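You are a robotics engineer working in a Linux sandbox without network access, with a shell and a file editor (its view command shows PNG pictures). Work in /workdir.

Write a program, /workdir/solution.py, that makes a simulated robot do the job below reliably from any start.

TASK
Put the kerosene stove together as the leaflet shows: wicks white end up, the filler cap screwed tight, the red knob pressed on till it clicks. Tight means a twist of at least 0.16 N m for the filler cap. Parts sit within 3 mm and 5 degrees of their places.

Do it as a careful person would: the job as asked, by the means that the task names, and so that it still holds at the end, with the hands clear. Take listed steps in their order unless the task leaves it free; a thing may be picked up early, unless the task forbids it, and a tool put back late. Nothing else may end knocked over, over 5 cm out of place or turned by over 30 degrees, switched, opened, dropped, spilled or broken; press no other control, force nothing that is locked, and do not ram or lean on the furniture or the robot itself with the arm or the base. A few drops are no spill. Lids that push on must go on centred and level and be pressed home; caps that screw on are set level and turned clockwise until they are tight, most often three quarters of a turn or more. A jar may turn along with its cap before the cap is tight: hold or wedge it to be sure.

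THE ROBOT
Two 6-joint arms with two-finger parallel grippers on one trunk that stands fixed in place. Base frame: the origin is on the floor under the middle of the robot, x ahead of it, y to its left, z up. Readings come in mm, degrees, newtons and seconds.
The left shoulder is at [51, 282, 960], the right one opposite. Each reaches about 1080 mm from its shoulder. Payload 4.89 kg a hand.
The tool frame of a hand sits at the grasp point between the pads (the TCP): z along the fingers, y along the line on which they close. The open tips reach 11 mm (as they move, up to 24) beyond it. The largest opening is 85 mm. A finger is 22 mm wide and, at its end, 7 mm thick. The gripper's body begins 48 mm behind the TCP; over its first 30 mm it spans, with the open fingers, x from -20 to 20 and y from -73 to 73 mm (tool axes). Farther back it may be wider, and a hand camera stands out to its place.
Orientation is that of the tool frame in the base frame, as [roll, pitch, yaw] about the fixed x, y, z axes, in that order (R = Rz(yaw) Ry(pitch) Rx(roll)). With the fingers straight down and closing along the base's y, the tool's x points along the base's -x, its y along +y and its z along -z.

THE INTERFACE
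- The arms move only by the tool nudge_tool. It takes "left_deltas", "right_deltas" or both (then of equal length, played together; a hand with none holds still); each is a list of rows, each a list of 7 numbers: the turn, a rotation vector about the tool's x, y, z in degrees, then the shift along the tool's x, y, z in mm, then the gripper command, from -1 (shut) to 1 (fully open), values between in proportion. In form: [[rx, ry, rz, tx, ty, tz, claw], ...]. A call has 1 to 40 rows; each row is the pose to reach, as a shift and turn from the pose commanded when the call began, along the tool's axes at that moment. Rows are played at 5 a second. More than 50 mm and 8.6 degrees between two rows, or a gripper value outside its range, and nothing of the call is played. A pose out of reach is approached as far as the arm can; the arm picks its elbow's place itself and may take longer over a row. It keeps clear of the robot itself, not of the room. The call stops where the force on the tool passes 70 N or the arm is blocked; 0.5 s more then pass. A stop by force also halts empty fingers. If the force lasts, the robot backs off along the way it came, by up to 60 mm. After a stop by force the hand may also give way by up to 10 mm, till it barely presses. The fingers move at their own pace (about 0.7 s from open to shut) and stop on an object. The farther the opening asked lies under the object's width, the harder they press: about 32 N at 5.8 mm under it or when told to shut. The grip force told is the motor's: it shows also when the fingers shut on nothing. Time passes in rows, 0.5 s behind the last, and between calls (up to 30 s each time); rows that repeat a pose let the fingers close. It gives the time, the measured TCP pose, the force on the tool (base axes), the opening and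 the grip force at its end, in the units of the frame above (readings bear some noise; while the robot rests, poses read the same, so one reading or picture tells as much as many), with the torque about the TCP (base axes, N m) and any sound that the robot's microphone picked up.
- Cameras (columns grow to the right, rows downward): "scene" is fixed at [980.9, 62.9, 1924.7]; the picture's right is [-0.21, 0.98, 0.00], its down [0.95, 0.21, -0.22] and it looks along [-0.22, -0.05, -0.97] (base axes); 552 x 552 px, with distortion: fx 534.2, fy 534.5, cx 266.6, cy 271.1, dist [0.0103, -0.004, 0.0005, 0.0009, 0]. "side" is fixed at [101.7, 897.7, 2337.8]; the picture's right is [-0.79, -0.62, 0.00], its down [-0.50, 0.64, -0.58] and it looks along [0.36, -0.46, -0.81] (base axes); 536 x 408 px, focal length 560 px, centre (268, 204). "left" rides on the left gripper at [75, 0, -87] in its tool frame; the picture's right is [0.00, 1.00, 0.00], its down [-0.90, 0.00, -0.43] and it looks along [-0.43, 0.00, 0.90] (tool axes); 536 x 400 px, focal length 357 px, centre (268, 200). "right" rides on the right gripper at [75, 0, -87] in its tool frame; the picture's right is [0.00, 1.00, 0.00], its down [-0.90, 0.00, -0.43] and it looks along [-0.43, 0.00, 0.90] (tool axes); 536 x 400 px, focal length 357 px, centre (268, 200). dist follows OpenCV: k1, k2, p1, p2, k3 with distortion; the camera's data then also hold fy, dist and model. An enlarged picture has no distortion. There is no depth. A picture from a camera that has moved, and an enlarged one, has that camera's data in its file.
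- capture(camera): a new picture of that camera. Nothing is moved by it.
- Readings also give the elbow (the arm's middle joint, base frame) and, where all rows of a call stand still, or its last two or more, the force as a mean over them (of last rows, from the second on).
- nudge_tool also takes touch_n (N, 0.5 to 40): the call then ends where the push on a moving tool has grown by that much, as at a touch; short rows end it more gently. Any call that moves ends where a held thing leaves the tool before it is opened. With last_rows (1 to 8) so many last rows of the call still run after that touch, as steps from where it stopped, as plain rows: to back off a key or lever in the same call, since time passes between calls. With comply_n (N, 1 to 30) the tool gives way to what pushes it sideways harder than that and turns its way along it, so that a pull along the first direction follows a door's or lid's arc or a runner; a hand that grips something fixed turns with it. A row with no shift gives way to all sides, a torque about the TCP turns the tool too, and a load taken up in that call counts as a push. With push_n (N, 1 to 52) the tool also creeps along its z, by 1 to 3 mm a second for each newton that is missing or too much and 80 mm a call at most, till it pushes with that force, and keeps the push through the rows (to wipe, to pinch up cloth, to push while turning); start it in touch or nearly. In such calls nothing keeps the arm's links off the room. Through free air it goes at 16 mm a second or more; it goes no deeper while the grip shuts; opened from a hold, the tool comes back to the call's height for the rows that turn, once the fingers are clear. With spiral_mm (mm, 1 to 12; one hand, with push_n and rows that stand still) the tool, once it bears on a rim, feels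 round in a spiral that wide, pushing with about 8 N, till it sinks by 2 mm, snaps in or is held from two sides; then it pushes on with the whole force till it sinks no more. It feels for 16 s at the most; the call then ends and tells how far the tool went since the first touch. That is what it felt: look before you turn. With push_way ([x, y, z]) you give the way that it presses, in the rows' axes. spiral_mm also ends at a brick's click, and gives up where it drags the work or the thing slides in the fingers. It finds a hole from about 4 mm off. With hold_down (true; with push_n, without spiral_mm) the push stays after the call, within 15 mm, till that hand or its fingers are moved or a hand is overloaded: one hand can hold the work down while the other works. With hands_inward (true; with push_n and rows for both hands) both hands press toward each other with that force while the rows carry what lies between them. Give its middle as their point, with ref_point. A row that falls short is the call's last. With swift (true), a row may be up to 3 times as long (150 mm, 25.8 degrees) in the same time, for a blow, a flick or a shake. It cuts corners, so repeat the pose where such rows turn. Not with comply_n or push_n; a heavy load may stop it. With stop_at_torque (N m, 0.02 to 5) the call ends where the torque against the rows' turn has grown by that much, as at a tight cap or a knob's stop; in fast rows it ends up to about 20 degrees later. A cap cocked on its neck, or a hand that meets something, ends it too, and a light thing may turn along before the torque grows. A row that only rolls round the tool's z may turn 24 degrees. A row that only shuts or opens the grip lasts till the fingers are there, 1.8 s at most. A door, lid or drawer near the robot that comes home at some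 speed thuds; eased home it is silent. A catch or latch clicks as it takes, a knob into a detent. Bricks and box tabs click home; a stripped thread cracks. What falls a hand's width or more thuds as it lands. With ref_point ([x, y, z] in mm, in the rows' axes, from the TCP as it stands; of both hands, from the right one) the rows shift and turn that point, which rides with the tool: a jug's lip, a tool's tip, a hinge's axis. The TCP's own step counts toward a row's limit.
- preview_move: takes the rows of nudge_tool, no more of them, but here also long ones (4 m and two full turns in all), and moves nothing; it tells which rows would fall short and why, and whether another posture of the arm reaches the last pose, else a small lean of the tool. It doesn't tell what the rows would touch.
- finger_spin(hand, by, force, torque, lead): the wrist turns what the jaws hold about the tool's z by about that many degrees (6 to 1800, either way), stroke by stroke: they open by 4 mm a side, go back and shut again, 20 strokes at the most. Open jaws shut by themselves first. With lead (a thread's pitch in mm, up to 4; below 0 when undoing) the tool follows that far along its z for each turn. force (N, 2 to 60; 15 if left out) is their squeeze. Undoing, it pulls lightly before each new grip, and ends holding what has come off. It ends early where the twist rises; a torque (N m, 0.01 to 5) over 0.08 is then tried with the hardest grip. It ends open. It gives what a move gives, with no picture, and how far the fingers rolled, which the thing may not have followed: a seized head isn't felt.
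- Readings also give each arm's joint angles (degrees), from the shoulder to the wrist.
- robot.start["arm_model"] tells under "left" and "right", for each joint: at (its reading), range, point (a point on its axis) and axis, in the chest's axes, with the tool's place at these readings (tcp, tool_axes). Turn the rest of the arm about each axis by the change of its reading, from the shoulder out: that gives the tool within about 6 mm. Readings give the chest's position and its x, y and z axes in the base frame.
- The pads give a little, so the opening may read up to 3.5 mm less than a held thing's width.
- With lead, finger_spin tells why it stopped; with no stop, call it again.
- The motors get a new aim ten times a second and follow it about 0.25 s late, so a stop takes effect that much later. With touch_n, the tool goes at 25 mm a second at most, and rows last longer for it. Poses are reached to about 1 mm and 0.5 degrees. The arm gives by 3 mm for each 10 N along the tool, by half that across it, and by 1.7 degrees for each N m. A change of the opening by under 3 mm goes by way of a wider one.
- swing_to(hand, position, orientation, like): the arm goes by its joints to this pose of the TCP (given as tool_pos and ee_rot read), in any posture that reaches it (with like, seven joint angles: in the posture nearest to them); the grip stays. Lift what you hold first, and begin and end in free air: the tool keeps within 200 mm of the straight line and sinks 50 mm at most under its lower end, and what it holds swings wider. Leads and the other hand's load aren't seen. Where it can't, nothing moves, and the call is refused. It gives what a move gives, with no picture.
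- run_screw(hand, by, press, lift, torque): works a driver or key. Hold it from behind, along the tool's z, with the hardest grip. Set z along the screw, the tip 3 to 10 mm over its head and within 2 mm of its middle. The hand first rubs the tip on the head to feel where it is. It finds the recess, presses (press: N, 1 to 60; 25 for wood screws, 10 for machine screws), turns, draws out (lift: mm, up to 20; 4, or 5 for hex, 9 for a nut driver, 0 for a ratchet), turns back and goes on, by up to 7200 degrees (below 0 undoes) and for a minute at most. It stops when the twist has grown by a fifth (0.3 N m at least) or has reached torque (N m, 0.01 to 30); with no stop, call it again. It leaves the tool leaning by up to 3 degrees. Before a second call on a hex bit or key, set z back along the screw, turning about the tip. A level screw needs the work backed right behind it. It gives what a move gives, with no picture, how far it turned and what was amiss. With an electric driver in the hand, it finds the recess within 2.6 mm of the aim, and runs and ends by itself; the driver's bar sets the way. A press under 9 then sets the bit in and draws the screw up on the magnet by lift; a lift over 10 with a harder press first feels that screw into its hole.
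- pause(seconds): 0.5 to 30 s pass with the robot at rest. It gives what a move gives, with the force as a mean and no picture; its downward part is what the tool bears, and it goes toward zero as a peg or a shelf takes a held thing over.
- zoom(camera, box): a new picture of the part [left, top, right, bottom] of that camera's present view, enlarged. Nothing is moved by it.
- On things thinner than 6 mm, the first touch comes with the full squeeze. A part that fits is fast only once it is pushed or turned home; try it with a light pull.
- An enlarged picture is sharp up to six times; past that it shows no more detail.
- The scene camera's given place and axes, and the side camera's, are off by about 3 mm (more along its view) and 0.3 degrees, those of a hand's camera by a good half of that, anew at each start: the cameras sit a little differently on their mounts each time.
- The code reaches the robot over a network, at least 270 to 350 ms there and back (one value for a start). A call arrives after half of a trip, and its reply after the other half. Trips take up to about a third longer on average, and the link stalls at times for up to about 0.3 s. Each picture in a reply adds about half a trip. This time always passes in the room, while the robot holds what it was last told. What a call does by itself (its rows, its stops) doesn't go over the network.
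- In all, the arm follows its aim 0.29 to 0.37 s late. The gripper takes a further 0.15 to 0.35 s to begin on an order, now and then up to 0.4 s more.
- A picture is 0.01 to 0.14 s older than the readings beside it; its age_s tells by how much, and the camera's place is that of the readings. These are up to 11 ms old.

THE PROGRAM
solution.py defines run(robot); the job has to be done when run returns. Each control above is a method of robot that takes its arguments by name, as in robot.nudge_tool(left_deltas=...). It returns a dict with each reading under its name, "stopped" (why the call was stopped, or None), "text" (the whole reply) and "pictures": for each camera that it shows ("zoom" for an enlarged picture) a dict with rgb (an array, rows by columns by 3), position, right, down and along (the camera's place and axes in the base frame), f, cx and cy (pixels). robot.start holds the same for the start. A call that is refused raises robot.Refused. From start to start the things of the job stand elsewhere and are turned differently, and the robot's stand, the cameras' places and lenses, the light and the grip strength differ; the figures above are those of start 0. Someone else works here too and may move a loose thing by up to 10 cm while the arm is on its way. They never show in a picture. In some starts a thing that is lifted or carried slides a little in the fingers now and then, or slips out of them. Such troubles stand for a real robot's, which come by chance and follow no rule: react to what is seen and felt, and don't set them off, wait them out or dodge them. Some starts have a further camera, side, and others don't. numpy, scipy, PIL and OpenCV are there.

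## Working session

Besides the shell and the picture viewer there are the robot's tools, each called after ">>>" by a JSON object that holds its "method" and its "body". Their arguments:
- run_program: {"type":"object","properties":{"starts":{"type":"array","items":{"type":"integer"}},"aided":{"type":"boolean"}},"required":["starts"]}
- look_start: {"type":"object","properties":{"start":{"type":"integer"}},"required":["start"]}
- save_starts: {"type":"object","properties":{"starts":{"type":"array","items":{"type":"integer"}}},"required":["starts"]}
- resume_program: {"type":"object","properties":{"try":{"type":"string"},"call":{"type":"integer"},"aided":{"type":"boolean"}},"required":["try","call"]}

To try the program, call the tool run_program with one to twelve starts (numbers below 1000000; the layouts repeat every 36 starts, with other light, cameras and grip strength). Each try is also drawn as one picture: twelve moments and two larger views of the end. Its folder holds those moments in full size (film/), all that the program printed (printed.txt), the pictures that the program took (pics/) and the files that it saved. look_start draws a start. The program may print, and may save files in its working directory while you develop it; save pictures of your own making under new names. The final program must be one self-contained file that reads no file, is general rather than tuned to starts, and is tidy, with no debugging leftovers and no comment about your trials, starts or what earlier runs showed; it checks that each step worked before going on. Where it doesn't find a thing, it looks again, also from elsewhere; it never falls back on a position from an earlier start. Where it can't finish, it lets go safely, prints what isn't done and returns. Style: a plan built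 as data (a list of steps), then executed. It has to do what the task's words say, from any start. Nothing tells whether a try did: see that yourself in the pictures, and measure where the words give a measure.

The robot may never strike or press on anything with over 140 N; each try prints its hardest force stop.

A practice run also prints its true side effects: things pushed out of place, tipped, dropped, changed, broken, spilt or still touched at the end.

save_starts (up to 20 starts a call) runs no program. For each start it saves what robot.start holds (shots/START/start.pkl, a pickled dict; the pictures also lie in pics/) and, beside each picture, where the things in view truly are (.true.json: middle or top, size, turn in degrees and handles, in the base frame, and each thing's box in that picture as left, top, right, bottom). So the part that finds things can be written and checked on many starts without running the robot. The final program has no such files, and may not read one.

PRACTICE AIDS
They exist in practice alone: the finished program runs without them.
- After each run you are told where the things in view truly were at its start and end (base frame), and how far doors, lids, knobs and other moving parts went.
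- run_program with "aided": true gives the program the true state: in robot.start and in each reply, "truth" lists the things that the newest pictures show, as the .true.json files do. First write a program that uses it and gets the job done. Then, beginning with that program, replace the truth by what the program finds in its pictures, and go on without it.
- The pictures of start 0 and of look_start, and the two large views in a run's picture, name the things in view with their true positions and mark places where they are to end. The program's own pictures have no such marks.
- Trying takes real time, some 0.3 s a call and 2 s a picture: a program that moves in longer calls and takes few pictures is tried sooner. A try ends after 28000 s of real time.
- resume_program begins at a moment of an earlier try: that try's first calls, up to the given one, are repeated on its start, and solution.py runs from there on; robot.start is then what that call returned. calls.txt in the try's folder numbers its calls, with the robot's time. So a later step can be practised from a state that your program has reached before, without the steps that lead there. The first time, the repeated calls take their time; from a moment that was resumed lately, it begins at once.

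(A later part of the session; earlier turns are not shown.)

```bash
cd /workdir; cat src/p5_job.py
```

```text
# -------------------------------------------------------------------------------------- the job

@dataclass(frozen=True, eq=False)
class Seat:
    """Where a part belongs on the tank."""
    kind: Kind
    place: np.ndarray           # of its foot, in the tank's frame
    entry: float                # how much higher its foot meets the seat's edge
    fasten: Callable            # brings it home from there, and tells whether it got there


class Job(Bench):
    TRIES = 12

    def attempt(self, step):
        """Does a step; after each trouble it looks at the table anew and goes on from there."""
        self.doubted.clear()
        for tries in range(self.TRIES):
            try:
                if tries:
                    self.empty_hands()
                    self.survey()
                    self.bring_tank()
                step.action(self, *step.arguments)
                return True
            except (Trouble, Missing, self.robot.Refused) as trouble:
                print(f'{step.title}: {trouble}')
                if isinstance(trouble, Missing):
                    break
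        return False

    def empty_hands(self):
        """Puts what is held back where it came from, or else on a free place."""
        for arm in self.arms:
            if arm.load is self.tank:
                self.set_down(arm)
            elif arm.load:
                try:
                    self.put(arm, *arm.load.source)
                except Trouble:
                    if arm.load:
                        self.lay_down(arm)

    def give_up(self):
        for action in (self.empty_hands, self.clear_hands):
            try:
                action()
            except (Trouble, self.robot.Refused) as trouble:
                print(f'letting go: {trouble}')

    # -- taking things up and putting them down

    def plan_grasp(self, thing, goal, tilts, lift, arms=None):
        """The arm, tool pose and tilt that suit both a thing's place and its goal, or None."""
        kind, grip, best = thing.kind, thing.kind.grip, (np.inf, None)
        clutter, at_goal = Clutter(self.placed()), Clutter(self.placed(but=thing))
        for arm in arms or self.arms:
            for tilt, hold in holds(thing, tilts):
                cost, frames = 0.3 * abs(tilt) + 0.02 * flat(thing.pose.p - arm.base), equals(kind, thing.pose)
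                if cost > best[0]:
                    break
                if kind is TANK:
                    carry = goal @ thing.pose.inverse()
                    frames = [frame for frame in frames
                              if clutter.best_tool(arm, [carry @ frame], hold, grip.release, thing, lift)[1]]
                else:
                    above = max(thing.pose.p[2] + lift - goal.p[2], 0)
                    cost += at_goal.best_tool(arm, equals(kind, goal), hold, grip.release, thing, above)[0]
                more, tool = clutter.best_tool(arm, frames, hold, grip.approach, thing, min(lift, 130))
                if cost + more < best[0]:
                    best = cost + more, (arm, tool, tilt)
        return best[1] if best[0] < 130 else None

    def grasp(self, thing, goal, tilts, lift):
        """Looks at a thing from above and from close by, then grips it. Gives the arm that holds it."""
        kind, grip = thing.kind, thing.kind.grip
        if thing.astray:
            self.confirm(thing, self.close_views(thing, thing.points()))
        plan = self.plan_grasp(thing, goal, tilts, lift)
        if plan is None:
            raise Trouble(f'there is no way to grip the {kind.name}')
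        (arm, tool, tilt), axis = plan, thing.pose.R[:, 2]
        if not arm.calibrated:
            self.calibrate(arm)
        hover = (max(kind.height - grip.tips, 0) + 22) * way_off(thing.pose, tool)
        self.travel(arm, tool.shifted(hover), gap=grip.approach)
        for _ in range(2):
            low = arm.aim.p[2] < tool.p[2] + hover[2] + 10
            view = self.look(arm)
            for each in filter(None, (thing.on, thing)) if low else [thing.on or thing]:
                if self.match(each, [view]).extent(each.pose) > 20 or (low and each is thing):
                    self.confirm(each, [view])
            if thing.pose.R[:, 2] @ axis < 0:
                raise Trouble(f'the {kind.name} is upside down')
            self.check_neighbours(thing, view)
            tool = (self.plan_grasp(thing, goal, [tilt], lift, [arm]) or plan)[1]
            if abs(heading_of(tool) - heading_of(arm.aim)) > 12 or flat(tool.p + hover - arm.aim.p) > 15:
                self.travel(arm, tool.shifted(hover))
            self.descend(arm, tool.shifted(hover))
            if low:
                break
        stopped = arm.move(tool.shifted(hover - 12 * unit(hover)), tool, step=5, touch_n=4)
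        if stopped and np.linalg.norm(arm.pose.p - tool.p) > 4:
            arm.go(tool.shifted(hover), step=12)
            raise Trouble(f'the fingers met something above the {kind.name}')
        if kind in RODS and lies(thing.pose) and (stopped or arm.rise(-6, step=1, rest=0, touch_n=2)):
            arm.rise(arm.force[2] / 3)
        seen = arm.pose.inverse() @ thing.pose
        arm.move(gap=0, rest=2)
        if not -2 < arm.opening - grip.width < 3 + 0.05 * abs(tilt):
            arm.move(gap=grip.approach, rest=2)
            arm.go(tool.shifted(hover), step=12)
            raise Trouble(f'the fingers did not close on the {kind.name}')
        pinch = (tool.inverse() @ thing.pose).p[1]
        arm.load, thing.source = thing, (thing.on, thing.place)
        thing.on, thing.place = arm, Pose(np.array([seen.p[0], pinch, seen.p[2]]), seen.R)
        return arm

    def draw_out(self, arm):
        """Lifts what was just gripped clear of the hole that it may stand in."""
        if arm.rise(32, step=6, rest=0, touch_n=12):
            thing = arm.load
            arm.rise(arm.force[2] * 0.4)
            self.let_go(arm, *thing.source)
            raise Trouble(f'the {thing.kind.name} is stuck')

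    def tool_for(self, arm, pose, lift):
        """The best tool pose that has the held part in that pose."""
        thing = arm.load
        tool = Clutter(self.placed()).best_tool(arm, equals(thing.kind, pose), thing.place.inverse(),
                                                thing.kind.grip.release, thing, lift)[1]
        if tool is None:
            raise Trouble(f'the place for the {thing.kind.name} is out of reach')
        return tool

    def height_over(self, arm, pose):
        return arm.load.pose.p[2] - pose.p[2]

    def lower(self, arm, pose, force=3.0):
        """Down until the held part bears on something. Tells how high over that pose it is then."""
        if not arm.rise(-self.height_over(arm, pose) - 9, step=1.5, rest=0, touch_n=force):
            raise Trouble(f'the {arm.load.kind.name} meets nothing to stand on')
        return self.height_over(arm, pose)

    def enter(self, arm, pose, rest=2.5):
        """Lowers the held part into or onto its fit, feeling round for it if it stands on the rim."""
        if any(self.lower(arm, pose, 4) < rest for _ in range(2)):
            return True
        arm.move(rest=3, push_n=8, spiral_mm=4, push_way=[float(v) for v in arm.aim.R.T @ -UP])
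        return self.lower(arm, pose, 4) < 9

    def let_go(self, arm, on, place):
        """Opens the fingers and draws them off the thing, which is now at that place."""
        thing = arm.release()
        thing.on, thing.place, grip = on, place, thing.kind.grip
        arm.move(gap=grip.release, rest=2)
        arm.go(arm.aim.shifted((thing.kind.height - grip.tips + 25) * way_off(thing.pose, arm.aim)), step=12)

    def set_down(self, arm):
        """Sets the held thing on the table under it, just as it hangs in the hand."""
        thing = arm.load
        arm.rise(TABLE - thing.points()[:, 2].min() - 12, step=3, rest=0, touch_n=3)
        self.let_go(arm, None, on_table(thing.pose) if thing.pose.lean < 10 else thing.pose)

    def lay_down(self, arm):
        """Leaves the held thing on a free place within easy reach, to be looked for there."""
        thing = arm.load
        foot = np.array([*thing.middle[:2], thing.points()[:, 2].min() - 25])
        tools = [arm.aim.shifted(place - foot) for place in self.free_places(thing)[::3]]
        tool = max(tools, key=lambda tool: min(arm.spare(tool), 50) - 0.1 * flat(tool.p - arm.aim.p))
        self.travel(arm, tool)
        self.descend(arm, tool)
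        self.set_down(arm)
        thing.lost = True

    def put(self, arm, on, place):
        """Carries the held part to a place and leaves it there."""
        thing, pose = arm.load, on.pose @ place if on else place
        tool = self.tool_for(arm, pose, 10).shifted(28 * UP)
        goal = tool @ thing.place
        self.travel(arm, tool)
        if thing.kind.size > 20:
            self.measure(thing, [self.look(arm, thing.points())], needed=0.7)
        self.descend(arm, goal @ thing.place.inverse())
        if on and thing.kind in RODS:
            self.enter(arm, pose)
        else:
            self.lower(arm, pose)
        self.let_go(arm, on, place)

    def free_places(self, thing):
        """The places for a thing that leave room for the fingers; if it stands, those it can be slid to."""
        radius, start = thing.kind.size, on_table(thing.pose).p
        places = start + lattice(x=(200, 8), y=(200, 8))[:, :3] * (1 if thing.stands else 2)
        free = places[:, 0] > min(self.edge + radius + 8, start[0] - 1 if thing.stands else np.inf)
        free &= np.abs(places[:, 1]) < max(abs(start[1]) + 1, 480 - radius)
        ways = start + np.linspace(0, 1, 12)[:, None, None] * (places - start)
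        for other in self.placed(but=thing):
            if other.on is None and thing.stands:
                now = other.room(start) - 1
                free &= other.room(places) > min(radius + 32, now)
                free &= (other.room(ways) > min(radius + 12, now)).all(0)
            elif other.on is None:
                free &= other.room(places) > radius + 20
        if not free.any():
            raise Trouble(f'there is no free place for the {thing.kind.name}')
        return places[free]

    def better_places(self, thing):
        """A few free places for a part that are roomy and easy to reach, the best first."""
        places, base = self.free_places(thing), self.nearest_arm(thing.pose.p).base
        room = np.min([other.room(places) for other in self.placed(but=thing) if other.on is None], 0)
        cost = (np.maximum(flat(places - base), 880) + 0.3 * flat(places - thing.pose.p)
                - np.minimum(room - thing.kind.size, 70))
        return places[np.argsort(cost)[:200:40]]

    def rearrange(self, thing):
        """Takes a part that is too far, too crowded or lies too awkwardly for its grip to a better place."""
        kind = thing.kind
        for place in self.better_places(thing):
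            goals = [standing(place, thing.pose.yaw)] if kind not in RODS or thing.stands else []
            if not thing.stands and not kind.symmetry:
                goals += [kind.lying(place, heading) for heading in (150, -150, 120, -120, 90, -90)]
            for goal in goals:
                lift = 10 if thing.stands else 60
                if self.plan_grasp(thing, goal, ALL_TILTS, lift):
                    arm = self.grasp(thing, goal, ALL_TILTS, lift)
                    arm.go(arm.aim.shifted(10 * UP), step=6, rest=0)
                    self.put(arm, None, goal)
                    return
        if kind in (OUTER, SHIELD) and thing.stands:
            self.haul(thing)
        elif kind in RODS and lies(thing.pose):
            self.drag(thing)
        else:
            raise Trouble(f'there is no way to grip the {kind.name}')

    def drag(self, thing):
        """Draws a rod that lies too near something a little way along its length, under the shut finger tips."""
        kind, arm, clutter, options = thing.kind, self.nearest_arm(thing.middle), Clutter(self.placed()), []
        for way in (polar(length, bearing(thing.pose.R[:, 2])) for length in (30, -30)):
            spot, later = thing.middle + kind.size / 3 * unit(way), thing.pose(kind.grip.tips * UP) + 2 * way
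            room = min(other.room(later) for other in self.placed(but=thing) if other.on is None)
            frames = [standing(spot + kind.radius * UP, heading) for heading in range(0, 360, 10)]
            for tilt, offset in ((0, 0), (0, 5), (0, -5), (8, -5), (-8, 5), (14, -5), (-14, 5)):
                hold = Pose(ORIGIN, tool_axes(0, tilt)) @ Pose(-np.array([offset, 0, tip_reach(0)]))
                cost, tool = clutter.best_tool(arm, frames, hold, 0, thing, 40)
                if tool and cost + clutter.crowding(arm, tool.shifted(way), 0, thing) < 200:
                    options.append((cost + abs(tilt) - 3 * min(room, later[0] - self.edge, 60), tool, way))
        if not options:
            raise Trouble(f'there is no way to get at the {kind.name}')
        _, tool, way = min(options, key=lambda option: option[0])
        self.travel(arm, tool @ Pose(-30 * UP), gap=1)
        self.descend(arm, tool @ Pose(-30 * UP))
        arm.move(tool @ Pose(4 * UP), step=2, touch_n=2)
        arm.move(arm.aim.shifted(way), step=4, push_n=3)
        arm.go(arm.aim @ Pose(-40 * UP), step=10)
        thing.place = thing.place.shifted(way)
        self.confirm(thing, self.close_views(thing, thing.points()))

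    def haul(self, thing):
        """Fetches a far tube by its near wall. The hand leans across it, so it swings up as the fingers shut."""
        def out_of_reach(goal):
            return Clutter(self.placed()).best_tool(arm, equals(kind, goal), pinch, gap, thing, 10)[0] > 130

        kind, arm, gap = thing.kind, self.nearest_arm(thing.pose.p), 56
        clutter, options = Clutter(self.placed()), []
        for _, pinch in holds(thing, [0]):
            rim, side = np.array([0, pinch.p[1], kind.height]), np.sign(pinch.p[1])
            for lean, turn in product((25, 35, 45, 52), range(-40, 41, 10)):
                frame = standing(thing.pose.p, bearing(thing.pose.p - arm.base) + 90 * side + turn)
                tool = frame @ moved(pinch, np.array([0, 0, 0, -side * lean, 0, 0]), rim)
                if arm.spare(tool.shifted(40 * UP)) > 3:
                    options.append((lean + clutter.crowding(arm, tool, gap, thing), tool, pinch))
        cost, tool, pinch = min(options, key=lambda option: option[0], default=(np.inf, None, None))
        if cost > 130:
            raise Trouble(f'the {kind.name} is out of reach')
        self.travel(arm, tool.shifted(40 * UP), gap=gap)
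        planned = thing.pose.p
        self.confirm(thing, [self.look(arm)])
        self.descend(arm, tool.shifted(thing.pose.p - planned))
        arm.move(gap=0, rest=2)
        arm.load, thing.on, thing.place = thing, arm, pinch.inverse()
        thing.source = None, min(map(standing, self.better_places(thing)), key=out_of_reach)
        self.put(arm, *thing.source)

    def bring_tank(self):
        """Moves and turns the tank, if need be, so that both hands reach it well."""
        def strain(places):
            return sum(np.maximum(flat(places - arm.base) - 865, 0) ** 2 for arm in self.arms) ** 0.5

        def neck_reach(pose):
            return min(flat(pose(NECK) - arm.base) for arm in self.arms)

        if not any(arm.calibrated for arm in self.arms):
            self.calibrate(self.nearest_arm(self.tank.pose.p))
        for slides in range(0 if WICK in self.fitted() else 10):
            pose, places = self.tank.pose, self.free_places(self.tank)
            distances = flat(places - pose.p)
            cost = strain(places) + 0.1 * distances
            place = places[cost.argmin()]
            if strain(pose.p) - strain(place) < 20 or strain(pose.p) < 35:
                place = pose.p
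            turn = next((turn for turn in sorted(range(-170, 180, 10), key=abs) if CAP in self.fitted()
                         or neck_reach(standing(place, pose.yaw + turn)) < 880 + 2 * slides), 0)
            if turn == 0 and place is pose.p:
                return
            if turn and flat(place - pose.p) < 30:
                # The fingers can turn it only while it slides.
                place = places[(cost + 10 * np.maximum(50 - distances, 0)).argmin()]
            goals = [standing(place, pose.yaw + np.clip(turn, -most, most)) for most in (40, 20, 0)]
            self.slide_tank(next((goal for goal in goals if self.plan_grasp(self.tank, goal, TANK.grip.tilts, 10)),
                                 goals[-1]))

    def slide_tank(self, goal):
        """Slides the tank to another place, taking some of its weight off the table. It may lag in its turn."""
        arm = self.grasp(self.tank, goal, TANK.grip.tilts, 10)
        end, turn = goal @ self.tank.pose.inverse() @ arm.aim, wrap(goal.yaw - self.tank.pose.yaw)
        arm.go(arm.aim.shifted(5.5 * UP), step=3)
        arm.go(end.shifted(5.5 * UP), step=8, rest=2)
        arm.go(end, step=3)
        self.let_go(arm, None, goal)
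        view = self.look(arm)
        lags = np.arange(min(-turn, 0) - 8, max(-turn, 0) + 9, 8)
        self.tank.place = self.match(self.tank, [view]).fit_standing(goal, 12, lags)
        self.confirm(self.tank, [view])

    # -- fitting a part

    def hover_heights(self, seat):
        """The heights over its seat at which a held part is lined up."""
        if seat.kind in (OUTER, SHIELD):
            inside = self.seat_pose(seat)(np.vstack([circle(r, 0) for r in (1, 25, seat.kind.radius - 5)]))
            return [Clutter(self.placed()).headroom(inside, 2), seat.entry + 9]
        return [seat.entry + 12]

    def pick(self, seat):
        """Takes up a part for this seat. Gives the arm that holds it."""
        kind, goal = seat.kind, self.seat_pose(seat)
        free = [thing for thing in self.things if thing.kind is kind and thing.seat in (None, seat)]
        # One that fell on the tank is in the way; any other is easier to grip when the rest are gone.
        stock = [thing for thing in free if self.tank.room(thing.middle) < 0] or free
        stock.sort(key=lambda thing: (thing.on is None, thing.pose.p[0] + 0.3 * abs(thing.pose.p[1])))
        level = goal.p[2] + max(self.hover_heights(seat)[0], 50)
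        for _ in range(6):
            for thing in stock:
                if self.plan_grasp(thing, goal, kind.grip.tilts, level - thing.pose.p[2]):
                    arm = self.grasp(thing, goal, kind.grip.tilts, level - thing.pose.p[2])
                    for each in free:
                        each.seat = seat if each is thing else None
                    self.draw_out(arm)
                    return arm
            self.rearrange(stock[0])
        raise Trouble(f'there is no way to grip the {kind.name}')

    def both_views(self, arm, thing):
        """Pictures of a part and its seat from the working hand and from the side, agreeing on the tank."""
        seat = thing.seat
        points = np.vstack([thing.points(), self.seat_pose(seat)(circle(32, seat.entry))])
        own, side = (self.match(self.tank, [self.look(each, points)]) for each in (arm, self.other(arm)))
        tank = own.refine(self.tank.pose, (1, 1, 0, 0, 0, 0.2), self.tank.pose.p, (1.5, 0.8))
        if own.support(tank) > 0.5:
            self.tank.place = tank
        elif own.extent(tank) > 60:
            self.confirm(self.tank, own.views + side.views)
        seen = side.refine(self.tank.pose, (1, 1, 0.5, 0, 0, 0), self.tank.pose.p, (1.5, 0.8))
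        if side.support(seen) > 0.5:
            side.views[0].told = side.views[0].told.shifted(self.tank.pose.p - seen.p)
        return own.views + side.views

    def tool_over(self, arm, height):
        """The tool pose near the present one that has the held part upright and that high over its seat."""
        thing = arm.load
        frames, hold = equals(thing.kind, self.seat_pose(thing.seat)), thing.place.inverse()
        if thing.kind.symmetry:
            tool = min((frame @ hold for frame in frames), key=lambda tool: -np.trace(tool.R.T @ arm.pose.R))
        else:
            tool = standing(frames[0].p, thing.pose.yaw) @ hold
        return tool.shifted(height * UP)

    def align(self, arm, height):
        """Brings the held part, as the cameras see it, straight over its seat."""
        thing, seat = arm.load, arm.load.seat

        def askew():
            part, goal = thing.pose, self.seat_pose(seat)
            twist = abs(wrap(4 * (part.yaw - goal.yaw))) / 2 if seat.kind.symmetry else 0
            return max(flat(part.p - goal.p), 0.6 * part.lean, twist)

        for _ in range(4):
            self.confirm(thing, self.both_views(arm, thing))
            error = askew()
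            for _ in range(3):
                if askew() > (0.55 if height < seat.entry + 20 else 1.5):
                    arm.correct(self.tool_over(arm, height))
            if error < 3:
                return
        raise Trouble(f'the {thing.kind.name} does not stay still in the hand')

    def rest_on(self, arm, pose):
        return any(self.lower(arm, pose, force) < 2 for force in (3, 2))

    def click_on(self, arm, pose):
        """Presses the knob down its spindle until it snaps. If no snap is heard, a light pull tells."""
        self.lower(arm, pose)
        for _ in range(12):
            if arm.hears('snap', 'click'):
                return True
            if arm.force[2] > 15:
                break
            arm.rise(-2.5, step=2.5, rest=1)
        for _ in range(24):
            if self.height_over(arm, pose) > 1.5:
                break
            if arm.force[2] < -3.5:
                return True
            arm.rise(1.0, step=1.0, rest=2)
        return False

    def screw_on(self, arm, pose):
        """Sets the cap on its neck and turns it until it is tight. A cap that binds early is undone."""
        if not self.enter(arm, pose, 9):
            return False
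        turned, tight = 0.0, False
        while not tight and turned < 2800:
            rolled, tight = arm.spin(720, torque=0.25)
            turned += rolled if tight else 720
        if tight and turned >= 270:
            return True
        if tight:
            arm.spin(-turned - 120)
        arm.move(gap=0, rest=2)
        return False

    def mount(self, arm):
        """Carries the held part to its seat, brings it home there and lets it go."""
        seat = arm.load.seat
        heights = self.hover_heights(seat)
        self.travel(arm, self.tool_for(arm, self.seat_pose(seat), heights[0]).shifted(heights[0] * UP))
        self.watch(self.other(arm))
        for height in heights:
            self.descend(arm, self.tool_over(arm, height))
            self.align(arm, height)
        for _ in range(4):
            if seat.fasten(self, arm, self.seat_pose(seat)):
                self.let_go(arm, self.tank, standing(seat.place))
                return
            arm.rise(heights[-1] - self.height_over(arm, self.seat_pose(seat)), step=4)
            self.align(arm, heights[-1])
        raise Trouble(f'the {seat.kind.name} does not go onto its seat')

    def sits(self, arm, thing):
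        """Whether a part is seen to sit in its place."""
        if not self.measure(thing, self.both_views(arm, thing)):
            return False
        off = np.linalg.norm(thing.place(thing.kind.middle) - thing.kind.middle - thing.seat.place)
        return off < 3 and np.radians(thing.pose.lean) * thing.kind.size < 2.5

    def fit(self, seat):
        """Takes a part, sets it on its seat, and checks that it sits there."""
        for thing in self.things:
            if thing.seat is seat and flat(thing.pose.p - self.seat_pose(seat).p) < 5 and thing.pose.lean < 10:
                arm = self.nearest_arm(thing.pose.p)
                thing.note(thing.pose, self.tank)
                self.travel(arm, arm.viewpoint(thing.pose.p, 170 + seat.kind.height, 0, 10), gap=85)
                self.watch(self.other(arm))
                if self.sits(arm, thing):
                    return
        arm = self.pick(seat)
        thing = arm.load
        self.mount(arm)
        if not self.sits(arm, thing):
            raise Trouble(f'the {seat.kind.name} does not sit right')


@dataclass(frozen=True)
class Step:
    title: str
    action: Callable
    arguments: tuple = ()


def fitting(title, *seat):
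    return Step(title, Job.fit, (Seat(*seat),))


PLAN = [
    Step('find the parts', Job.survey),
    Step('bring the tank within reach', Job.bring_tank),
    Step('calibrate the hand cameras', Job.calibrate_cameras),
    fitting('press the red knob on', KNOB, SPINDLE + 81.2 * UP, 12.3, Job.click_on),
    fitting('screw the filler cap on', CAP, NECK + 79.0 * UP, 10.3, Job.screw_on),
    Step('bring the tank within reach', Job.bring_tank),
    *(fitting(f'put wick {k + 1} in', WICK, hole + 85 * UP, 15.3, Job.enter) for k, hole in enumerate(WICK_HOLES)),
    fitting('set the inner chimney on', INNER, 100.3 * UP, 7.7, Job.rest_on),
    fitting('set the flame spreader on', SPREADER, 167.3 * UP, 8.0, Job.rest_on),
    fitting('set the outer chimney on', OUTER, 85.0 * UP, 15.3, Job.rest_on),
    fitting('set the heat shield on', SHIELD, 75.3 * UP, 10.0, Job.rest_on),
    *(fitting(f'put post {k + 1} in', POST, socket + 75.3 * UP, 30.0, Job.enter) for k, socket in enumerate(SOCKETS)),
    fitting('lay the pan support on', RING, 211.0 * UP, 10.0, Job.rest_on),
    Step('take the hands away', Job.clear_hands),
]


def run(robot):
    job = Job(robot)
    for index, step in enumerate(PLAN):
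        if not job.attempt(step):
            job.give_up()
            print('Not done: ' + '; '.join(rest.title for rest in PLAN[index:]))
            return
    print('The stove is put together.')
```

```bash
cd /workdir; cat src/p1_parts.py
```

```text
"""Puts the kerosene stove together in the order of its leaflet.

The fixed camera shows roughly where the parts are. The hand cameras, calibrated on the stove
itself, measure each part before it is gripped, in the hand, and again on its seat.
Lengths are in mm, angles in degrees, forces in N.
"""
import re
from dataclasses import dataclass, field
from functools import lru_cache
from itertools import product
from typing import Callable

import cv2
import numpy as np
from scipy.ndimage import map_coordinates
from scipy.optimize import least_squares
from scipy.spatial.distance import cdist
from scipy.spatial.transform import Rotation

UP = np.array([0.0, 0.0, 1.0])
TABLE = 740.0       # height of the table top
SIDE_ROOM = 700.0   # how far to its side an arm may always go
WALL_GAP = 165.0    # free room beside the table
TILE = 120.0        # side of the squares in which the table is searched for a lost thing


class Trouble(Exception):
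    """A step did not go as planned; it may be tried again."""


class Missing(Exception):
    """A thing is found by none of the cameras."""


# ------------------------------------------------------------------------------------ geometry

def rotation(vector):
    return Rotation.from_rotvec(vector, degrees=True).as_matrix()


def rotation_vector(matrix):
    return Rotation.from_matrix(matrix).as_rotvec(degrees=True)


def polar(radius, angle, z=0.0):
    angle = np.radians(angle)
    return np.stack(np.broadcast_arrays(radius * np.cos(angle), radius * np.sin(angle), z), -1)


def bearing(vector):
    return float(np.degrees(np.arctan2(vector[1], vector[0])))


def wrap(angle):
    return (angle + 180.0) % 360.0 - 180.0


def flat(vector):
    """Length of a vector as seen from above."""
    return np.hypot(vector[..., 0], vector[..., 1])


def unit(vector):
    return vector / np.maximum(np.linalg.norm(vector, axis=-1, keepdims=True), 1e-9)


def from_line(points, a, b):
    """How far points lie from the line a-b, as seen from above."""
    span = (b - a)[:2]
    share = np.clip((points - a)[..., :2] @ span / max(span @ span, 1e-6), 0, 1)
    return flat(points - a - share[..., None] * (b - a))


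@dataclass(frozen=True)
class Pose:
    p: np.ndarray
    R: np.ndarray = field(default_factory=lambda: np.eye(3))

    def __call__(self, points):
        return self.p + np.asarray(points, float) @ self.R.T

    def __matmul__(self, other):
        return Pose(self(other.p), self.R @ other.R)

    def inverse(self):
        return Pose(-self.p @ self.R, self.R.T)

    def shifted(self, by):
        return Pose(self.p + by, self.R)

    def towards(self, other, share):
        swing = rotation(share * rotation_vector(self.R.T @ other.R))
        return Pose(self.p + share * (other.p - self.p), self.R @ swing)

    @property
    def yaw(self):
        return bearing(self.R[:, 0])

    @property
    def lean(self):
        return float(np.degrees(np.arccos(np.clip(self.R[2, 2], -1, 1))))


def standing(place, yaw=0.0):
    return Pose(np.array(place, float), rotation(yaw * UP))


def on_table(pose):
    return standing([*pose.p[:2], TABLE], pose.yaw)


# ------------------------------------------------------------------------------ the parts' shapes
# Each part has its own frame: the origin in the middle of its foot, z along its axis.

ORIGIN = np.zeros(3)
SPINDLE = polar(101.0, 0.0)
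NECK = polar(101.0, -90.0)
SOCKETS = polar(102.0, 45.0 + 90.0 * np.arange(4))
WICK_HOLES = polar(39.0, 22.5 + 45.0 * np.arange(8))
WICK_STORE = [np.array([x, y, 5.0]) for y in (-19, 19) for x in (-54, -18, 18, 54)]
POST_STORE = [np.array([x, 0.0, 5.0]) for x in (-69, -23, 23, 69)]


@dataclass(frozen=True)
class Solid:
    """An upright prism: all that lies between two radii from the line a-b."""
    outer: float
    bottom: float
    top: float
    inner: float = 0.0
    a: np.ndarray = field(default_factory=ORIGIN.copy)
    b: np.ndarray = None

    def ends(self):
        return np.array([self.a, self.a if self.b is None else self.b])

    def points(self):
        rims = [polar(self.outer, np.arange(0, 360, 15.0), z) for z in (self.bottom, self.top)]
        return np.vstack([rim + end for rim in rims for end in self.ends()])

    def beside(self, points, pose):
        """How far points lie to the side of it, as seen from above."""
        return from_line(points, *pose(self.ends() + [[0, 0, self.bottom], [0, 0, self.top]])) - self.outer

    def clearance(self, points):
        """How far points, given in its frame, are from it. Room beyond its ends counts threefold."""
        radius, z = from_line(points, *self.ends()), points[:, 2]
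        return np.max([radius - self.outer, self.inner - radius, 3 * (z - self.top), 3 * (self.bottom - z)], 0)

    def summit(self, pose):
        return pose(self.points())[:, 2].max()

    def covers(self, eye, points, margin):
        """Which points it hides from the eye, if it is wider by the margin (all in its frame)."""
        rays = points - eye + 1e-6
        levels = np.array([[self.bottom + 1.0], [self.top - 1.0]])
        enter, leave = np.sort(np.clip((levels - eye[2]) / rays[:, 2], 0, 1), 0)[..., None]
        a, b = self.ends()
        centres = np.linspace(a, b, int(flat(b - a) / self.outer) + 1)[:, None]
        first, span = (eye + enter * rays - centres)[..., :2], ((leave - enter) * rays)[:, :2]
        share = np.clip(-(first * span).sum(-1) / np.maximum((span * span).sum(-1), 1e-9), 0, 1)
        nearest, farthest = flat(first + share[..., None] * span), np.maximum(flat(first), flat(first + span))
        crosses = (nearest < self.outer + margin) & (farthest > self.inner - margin)
        return crosses.any(0) & (leave > enter)[:, 0]


def arc(eye, radius, z, side, span, centre=ORIGIN):
    """Part of a level circle: near to an eye above it (1) or far from it (-1); from below, the reverse."""
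    count = int(np.clip(np.radians(span) * radius / 1.2, 8, 36))
    middle = bearing((eye - centre) * (side if eye[2] > z else -side))
    return centre + polar(radius, middle + np.linspace(-span, span, count), z)


def circle(radius, z, centre=ORIGIN):
    return centre + polar(radius, np.linspace(0, 360, int(np.clip(3 * radius, 14, 64)), False), z)


def line(a, b, count=12):
    return np.linspace(a, b, count)


def flanks(eye, radius, bottom, top, centre=ORIGIN, count=12):
    """The two straight edges that an upright cylinder shows to the eye."""
    spread = np.degrees(np.arccos(min(radius / max(flat(eye - centre), 1e-6), 1.0)))
    feet = centre + polar(radius, bearing(eye - centre) + np.array([-spread, spread]))
    return [line(foot + bottom * UP, foot + top * UP, count) for foot in feet]


def hollow(eye, radius):
    """The rim of a hole in a part's foot, if that faces the eye."""
    return [polar(radius, np.arange(0, 360, 15.0))] if unit(eye)[2] < -0.2 else []


def tank_outline(eye):
    curves = [circle(4.29, 100.3, hole) for hole in WICK_HOLES]
    for socket in SOCKETS:
        curves += [circle(6.16, 105.0, socket), arc(eye, 10.0, 104.6, -1, 80, socket),
                   arc(eye, 10.2, 75.7, 1, 60, socket), *flanks(eye, 10.2, 79, 101, socket, 6)]
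    return curves + [circle(49.25, 100.3), arc(eye, 71.5, 83.0, -1, 80), arc(eye, 71.5, 75.0, 1, 70),
                     arc(eye, 124.4, 73.7, -1, 80), arc(eye, 124.1, 0.0, 1, 60),
                     arc(eye, 24.1, 106.2, -1, 80), arc(eye, 11.9, 75.5, 1, 80, NECK),
                     arc(eye, 7.7, 75.0, 1, 70, SPINDLE)]


def knob_outline(eye):
    return [arc(eye, 13.0, 17.3, -1, 80), arc(eye, 12.5, 17.3, 1, 60), arc(eye, 13.1, 0.0, 1, 65),
            *flanks(eye, 13.3, 3, 12, count=6), *hollow(eye, KNOB.bore)]


def cap_outline(eye):
    return [arc(eye, 14.0, 14.5, -1, 80), arc(eye, 13.3, 14.0, 1, 60), arc(eye, 14.1, 0.0, 1, 65),
            *flanks(eye, 14.1, 3, 11, count=6), *hollow(eye, CAP.bore)]


def wick_outline(eye):
    return [arc(eye, 3.15, 42.1, -1, 65), arc(eye, 3.9, 30.4, 1, 60), arc(eye, 3.4, 0.0, 1, 55),
            *flanks(eye, 3.9, 3, 28), *flanks(eye, 3.8, 32, 38, count=5)]


def post_outline(eye):
    point = [line(low[0], high[0], 4) for low, high in zip(flanks(eye, 3.6, 140, 141), flanks(eye, 1.2, 145, 146))]
    return [arc(eye, 5.8, 135.3, 1, 70), arc(eye, 5.2, 0.0, 1, 55), *point,
            *flanks(eye, 5.95, 3, 132, count=24)]


def spreader_outline(eye):
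    return [arc(eye, 30.7, 11.8, -1, 85), arc(eye, 30.7, 7.8, 1, 80), arc(eye, 6.8, 11.8, 1, 65),
            arc(eye, 6.9, 26.1, -1, 65), *flanks(eye, 6.8, 14, 24, count=5)]


def tube_outline(radius, height):
    def outline(eye):
        return [arc(eye, radius + 0.4, height - 0.8, -1, 85), arc(eye, radius - 2.7, height + 0.2, 1, 80),
                arc(eye, radius - 0.3, 0.0, 1, 60), *flanks(eye, radius, 6, height - 8)]
    return outline


def ring_outline(eye):
    curves = [arc(eye, 118.0, 5.0, -1, 85), arc(eye, 118.0, 0.0, 1, 85), arc(eye, 84.2, 5.0, 1, 85),
              arc(eye, 84.2, 0.0, -1, 85)]
    for hole, angle in zip(SOCKETS, range(0, 360, 90)):
        along, across = polar(1.0, angle), polar(2.75, angle + 90)
        across = across * np.sign(across @ eye)
        curves += [arc(eye, 4.5, 5.0, 1, 80, hole),
                   line(60 * along - across + 21.1 * UP, 78 * along - across + 21.1 * UP, 6),
                   line(60 * along + across + 6.0 * UP, 78 * along + across + 6.0 * UP, 6)]
    return curves


def block_outline(length, width, height):
    def outline(eye):
        corners = np.array([[1, 1], [-1, 1], [-1, -1], [1, -1], [1, 1]]) * [length / 2, width / 2]
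        curves = []
        for a, b in zip(corners, corners[1:]):
            z = 0.0 if (eye[:2] - a) @ (a + b) > 0 else height
            curves.append(line([*(0.9 * a + 0.1 * b), z], [*(0.1 * a + 0.9 * b), z], 16))
        return curves
    return outline


# Tints are weights on the logarithms of red, green and blue; a part stands out from the table by 1.
GREEN, RED, BRASS = np.array([-4, 4, 0]), np.array([1.6, -1.6, 0]), np.array([0, 1.8, -1.8])
WOOD, DARK, SLATE = np.array([3, 0, -3]), np.full(3, -0.7), np.array([0, -6, 6])


def probes(tint, radius, z, beside, heights, count=20):
    """Points on a circle that bear the tint, each with points beside it that show the table."""
    return [(tint, polar(radius, angle, z), [polar(beside, angle, height) for height in heights])
            for angle in np.linspace(0, 360, count, False) + 9]


def tube_probes(tint, radius, height):
    return (probes(tint, radius, height / 2, radius + 5, (0, height), 28)
            + probes(tint, radius, height / 2, radius - 6, (0, height), 10))


def block_probes(length, width, height):
    edge = [(u, v) for u in np.linspace(-1, 1, 6) for v in (-1, 1)]
    edge += [(u, v) for u in (-1, 1) for v in (-0.6, 0, 0.6)]
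    return [(WOOD, np.array([u * (length / 2 - 4), v * (width / 2 - 4), height]),
             [np.array([u * (length / 2 + 5), v * (width / 2 + 5), z]) for z in (0, height)])
            for u, v in edge]


@dataclass(frozen=True)
class Grip:
    """How a part is held."""
    tips: float             # height of the finger tips over its foot
    width: float            # opening while it is held
    approach: float         # opening on the way to it
    release: float          # opening that lets it go
    tilts: tuple            # leans of the tool that may be used
    floor: float = -np.inf  # height over its foot that the corners of the tips must clear
    ahead: float = 0.0      # how far the middle of the pads lies beyond its axis
    aside: float = 0.0      # how far from its axis the pinch lies, along the line of closing


@dataclass(frozen=True, eq=False)
class Kind:
    name: str
    solids: list
    outline: Callable
    probes: list = ()
    symmetry: float = 0.0   # turn after which it looks the same; 0 for round things
    grip: Grip = None
    bore: float = 0.0       # radius of a hole in its foot that tells its two ends apart

    @property
    def radius(self):
        return max(solid.outer + flat(solid.ends()).max() for solid in self.solids)

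    @property
    def height(self):
        return max(solid.top for solid in self.solids)

    @property
    def size(self):
        return max(self.radius, self.height / 2)

    @property
    def middle(self):
        return self.height / 2 * UP

    def points(self):
        return np.vstack([solid.points() for solid in self.solids])

    def turned(self, pose, turn):
        """The pose after a turn about the part's middle."""
        return Pose(pose(self.middle) - turn @ pose.R @ self.middle, turn @ pose.R)

    def reversed(self, pose):
        """The pose with the part's ends changed round."""
        return self.turned(pose, rotation(180 * pose.R[:, 1]))

    def lying(self, place, heading):
        """The pose in which it lies on that place with its top towards the heading."""
        upright = standing(place + self.radius * UP - self.middle, heading)
        return self.turned(upright, rotation(polar(90.0, heading + 90)))


ANY_TILT = (0, 8, 15, 22, 29, 36, 43, 50)
ROD_TILTS = (0, 8, 15, 22, 29, 36, 43, -43, 50, -50, 57, -57)
ALL_TILTS = (0, *(side * tilt for tilt in (15, 22, 29, 36, 43, 50, 57, 75, 90) for side in (1, -1)))
TANK = Kind('tank',
            [Solid(124, 0, 75), Solid(71, 73, 84), Solid(49.5, 82, 100), Solid(24.5, 98, 108),
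             Solid(4, 73, 94, a=SPINDLE), Solid(10, 73, 90, a=NECK),
             *(Solid(10, 73, 105, a=socket) for socket in SOCKETS)],
            tank_outline, probes(GREEN, 115, 75, 130, (0, 75)) + probes(GREEN, 80, 75, 64, (85,)),
            360, Grip(99, 48.1, 62, 62, ANY_TILT[:7], floor=97.5, ahead=6))
KNOB = Kind('red knob', [Solid(13.4, 0, 18)], knob_outline, probes(RED, 8, 15, 19, (0, 18), 12),
            0, Grip(5, 26.9, 45, 42, ANY_TILT[:5], floor=0.5), bore=3.4)
CAP = Kind('filler cap', [Solid(14.4, 0, 15)], cap_outline, probes(BRASS, 9, 13, 20, (0, 16), 12),
           0, Grip(4, 28.6, 47, 44, (0,), floor=0.5), bore=9.5)
WICK = Kind('wick', [Solid(4, 0, 42)], wick_outline, grip=Grip(28, 8.0, 22, 17, ROD_TILTS))
POST = Kind('post', [Solid(6, 0, 146)], post_outline, grip=Grip(119, 11.4, 28, 24, ROD_TILTS))
INNER = Kind('inner chimney', [Solid(28, 0, 75, 25)], tube_outline(28, 75),
             tube_probes(DARK, 26.5, 75), 0, Grip(55, 55.2, 75, 70, ANY_TILT[:7]))
SPREADER = Kind('flame spreader', [Solid(31, 0, 11), Solid(6.5, 11, 27)], spreader_outline,
                probes(DARK, 26, 11, 36, (11,), 14) + probes(SLATE, 18, 11, 38, (11,), 14),
                0, Grip(14, 13.2, 32, 28, ANY_TILT[:5], floor=11.5))
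OUTER = Kind('outer chimney', [Solid(53, 0, 95, 50)], tube_outline(53, 95),
             tube_probes(DARK, 51.5, 95), 0, Grip(78, 4.1, 16, 10, ANY_TILT[:5], aside=51.5))
SHIELD = Kind('heat shield', [Solid(75.5, 0, 110, 72.5)], tube_outline(75.5, 110),
              tube_probes(GREEN, 74, 110), 0, Grip(91, 3.6, 16, 11, ANY_TILT[:5], aside=74))
RING = Kind('pan support',
            [Solid(118, 0, 4.7, 84),
             *(Solid(2.5, 4.7, 21.5, a=polar(54, a), b=polar(116, a)) for a in range(0, 360, 90))],
            ring_outline,
            probes(DARK, 113, 5, 123, (0,)) + probes(SLATE, 92, 5, 76, (0,))
            + [(DARK, polar(r, a, 14), [polar(r, a + 14, 0), polar(r, a - 14, 0)])
               for a in range(0, 360, 90) for r in (60, 68, 76)],
            90, Grip(7, 65.7, 85, 80, ANY_TILT[:4], floor=5.5, aside=83))
WICK_BLOCK = Kind('wick block', [Solid(40, 0, 17, a=polar(-46, 0), b=polar(46, 0))],
                  block_outline(145, 75, 17), block_probes(145, 75, 17), 180)
POST_BLOCK = Kind('post block', [Solid(32, 0, 30, a=polar(-74, 0), b=polar(74, 0))],
                  block_outline(190, 60, 30), block_probes(190, 60, 30), 180)
RODS, TUBES = (WICK, POST), (INNER, OUTER, SHIELD)


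class Thing:
    """A part or a block, and what is known of its whereabouts."""

    def __init__(self, kind, place=None, on=None):
        self.kind = kind
        self.on = on                # the block, the tank or the arm that bears it; None if it is loose
        self.place = place          # its pose in the frame of what bears it
        self.lost = place is None
        self.source = None          # what bore it, and where, before it was last gripped
        self.seat = None            # the seat that it was picked for

    @property
    def pose(self):
        return self.on.pose @ self.place if self.on else self.place

    @property
    def held(self):
        return self.on is not None and not isinstance(self.on, Thing)

    @property
    def known(self):
        return not self.lost and (self.on is None or self.held or self.on.known)

    @property
    def stands(self):
        """Whether it stands flat on the table."""
        return self.on is None and self.place.lean < 4 and abs(self.place.p[2] - TABLE) < 3

    @property
    def astray(self):
        """Whether it lies or leans where it fell."""
        return self.on is None and not self.stands

    @property
    def middle(self):
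        return self.pose(self.kind.middle)

    def points(self):
        return self.pose(self.kind.points())

    def note(self, pose, on):
        self.on, self.place = on, on.pose.inverse() @ pose if on else pose

    def room(self, points):
        """How far points lie from its footprint."""
        return self.kind.solids[0].beside(points, self.pose)

    def covers(self, eye, points, margin):
        inward = self.pose.inverse()
        eye, points = inward(eye), inward(points)
        return np.any([solid.covers(eye, points, margin) for solid in self.kind.solids], 0)
```

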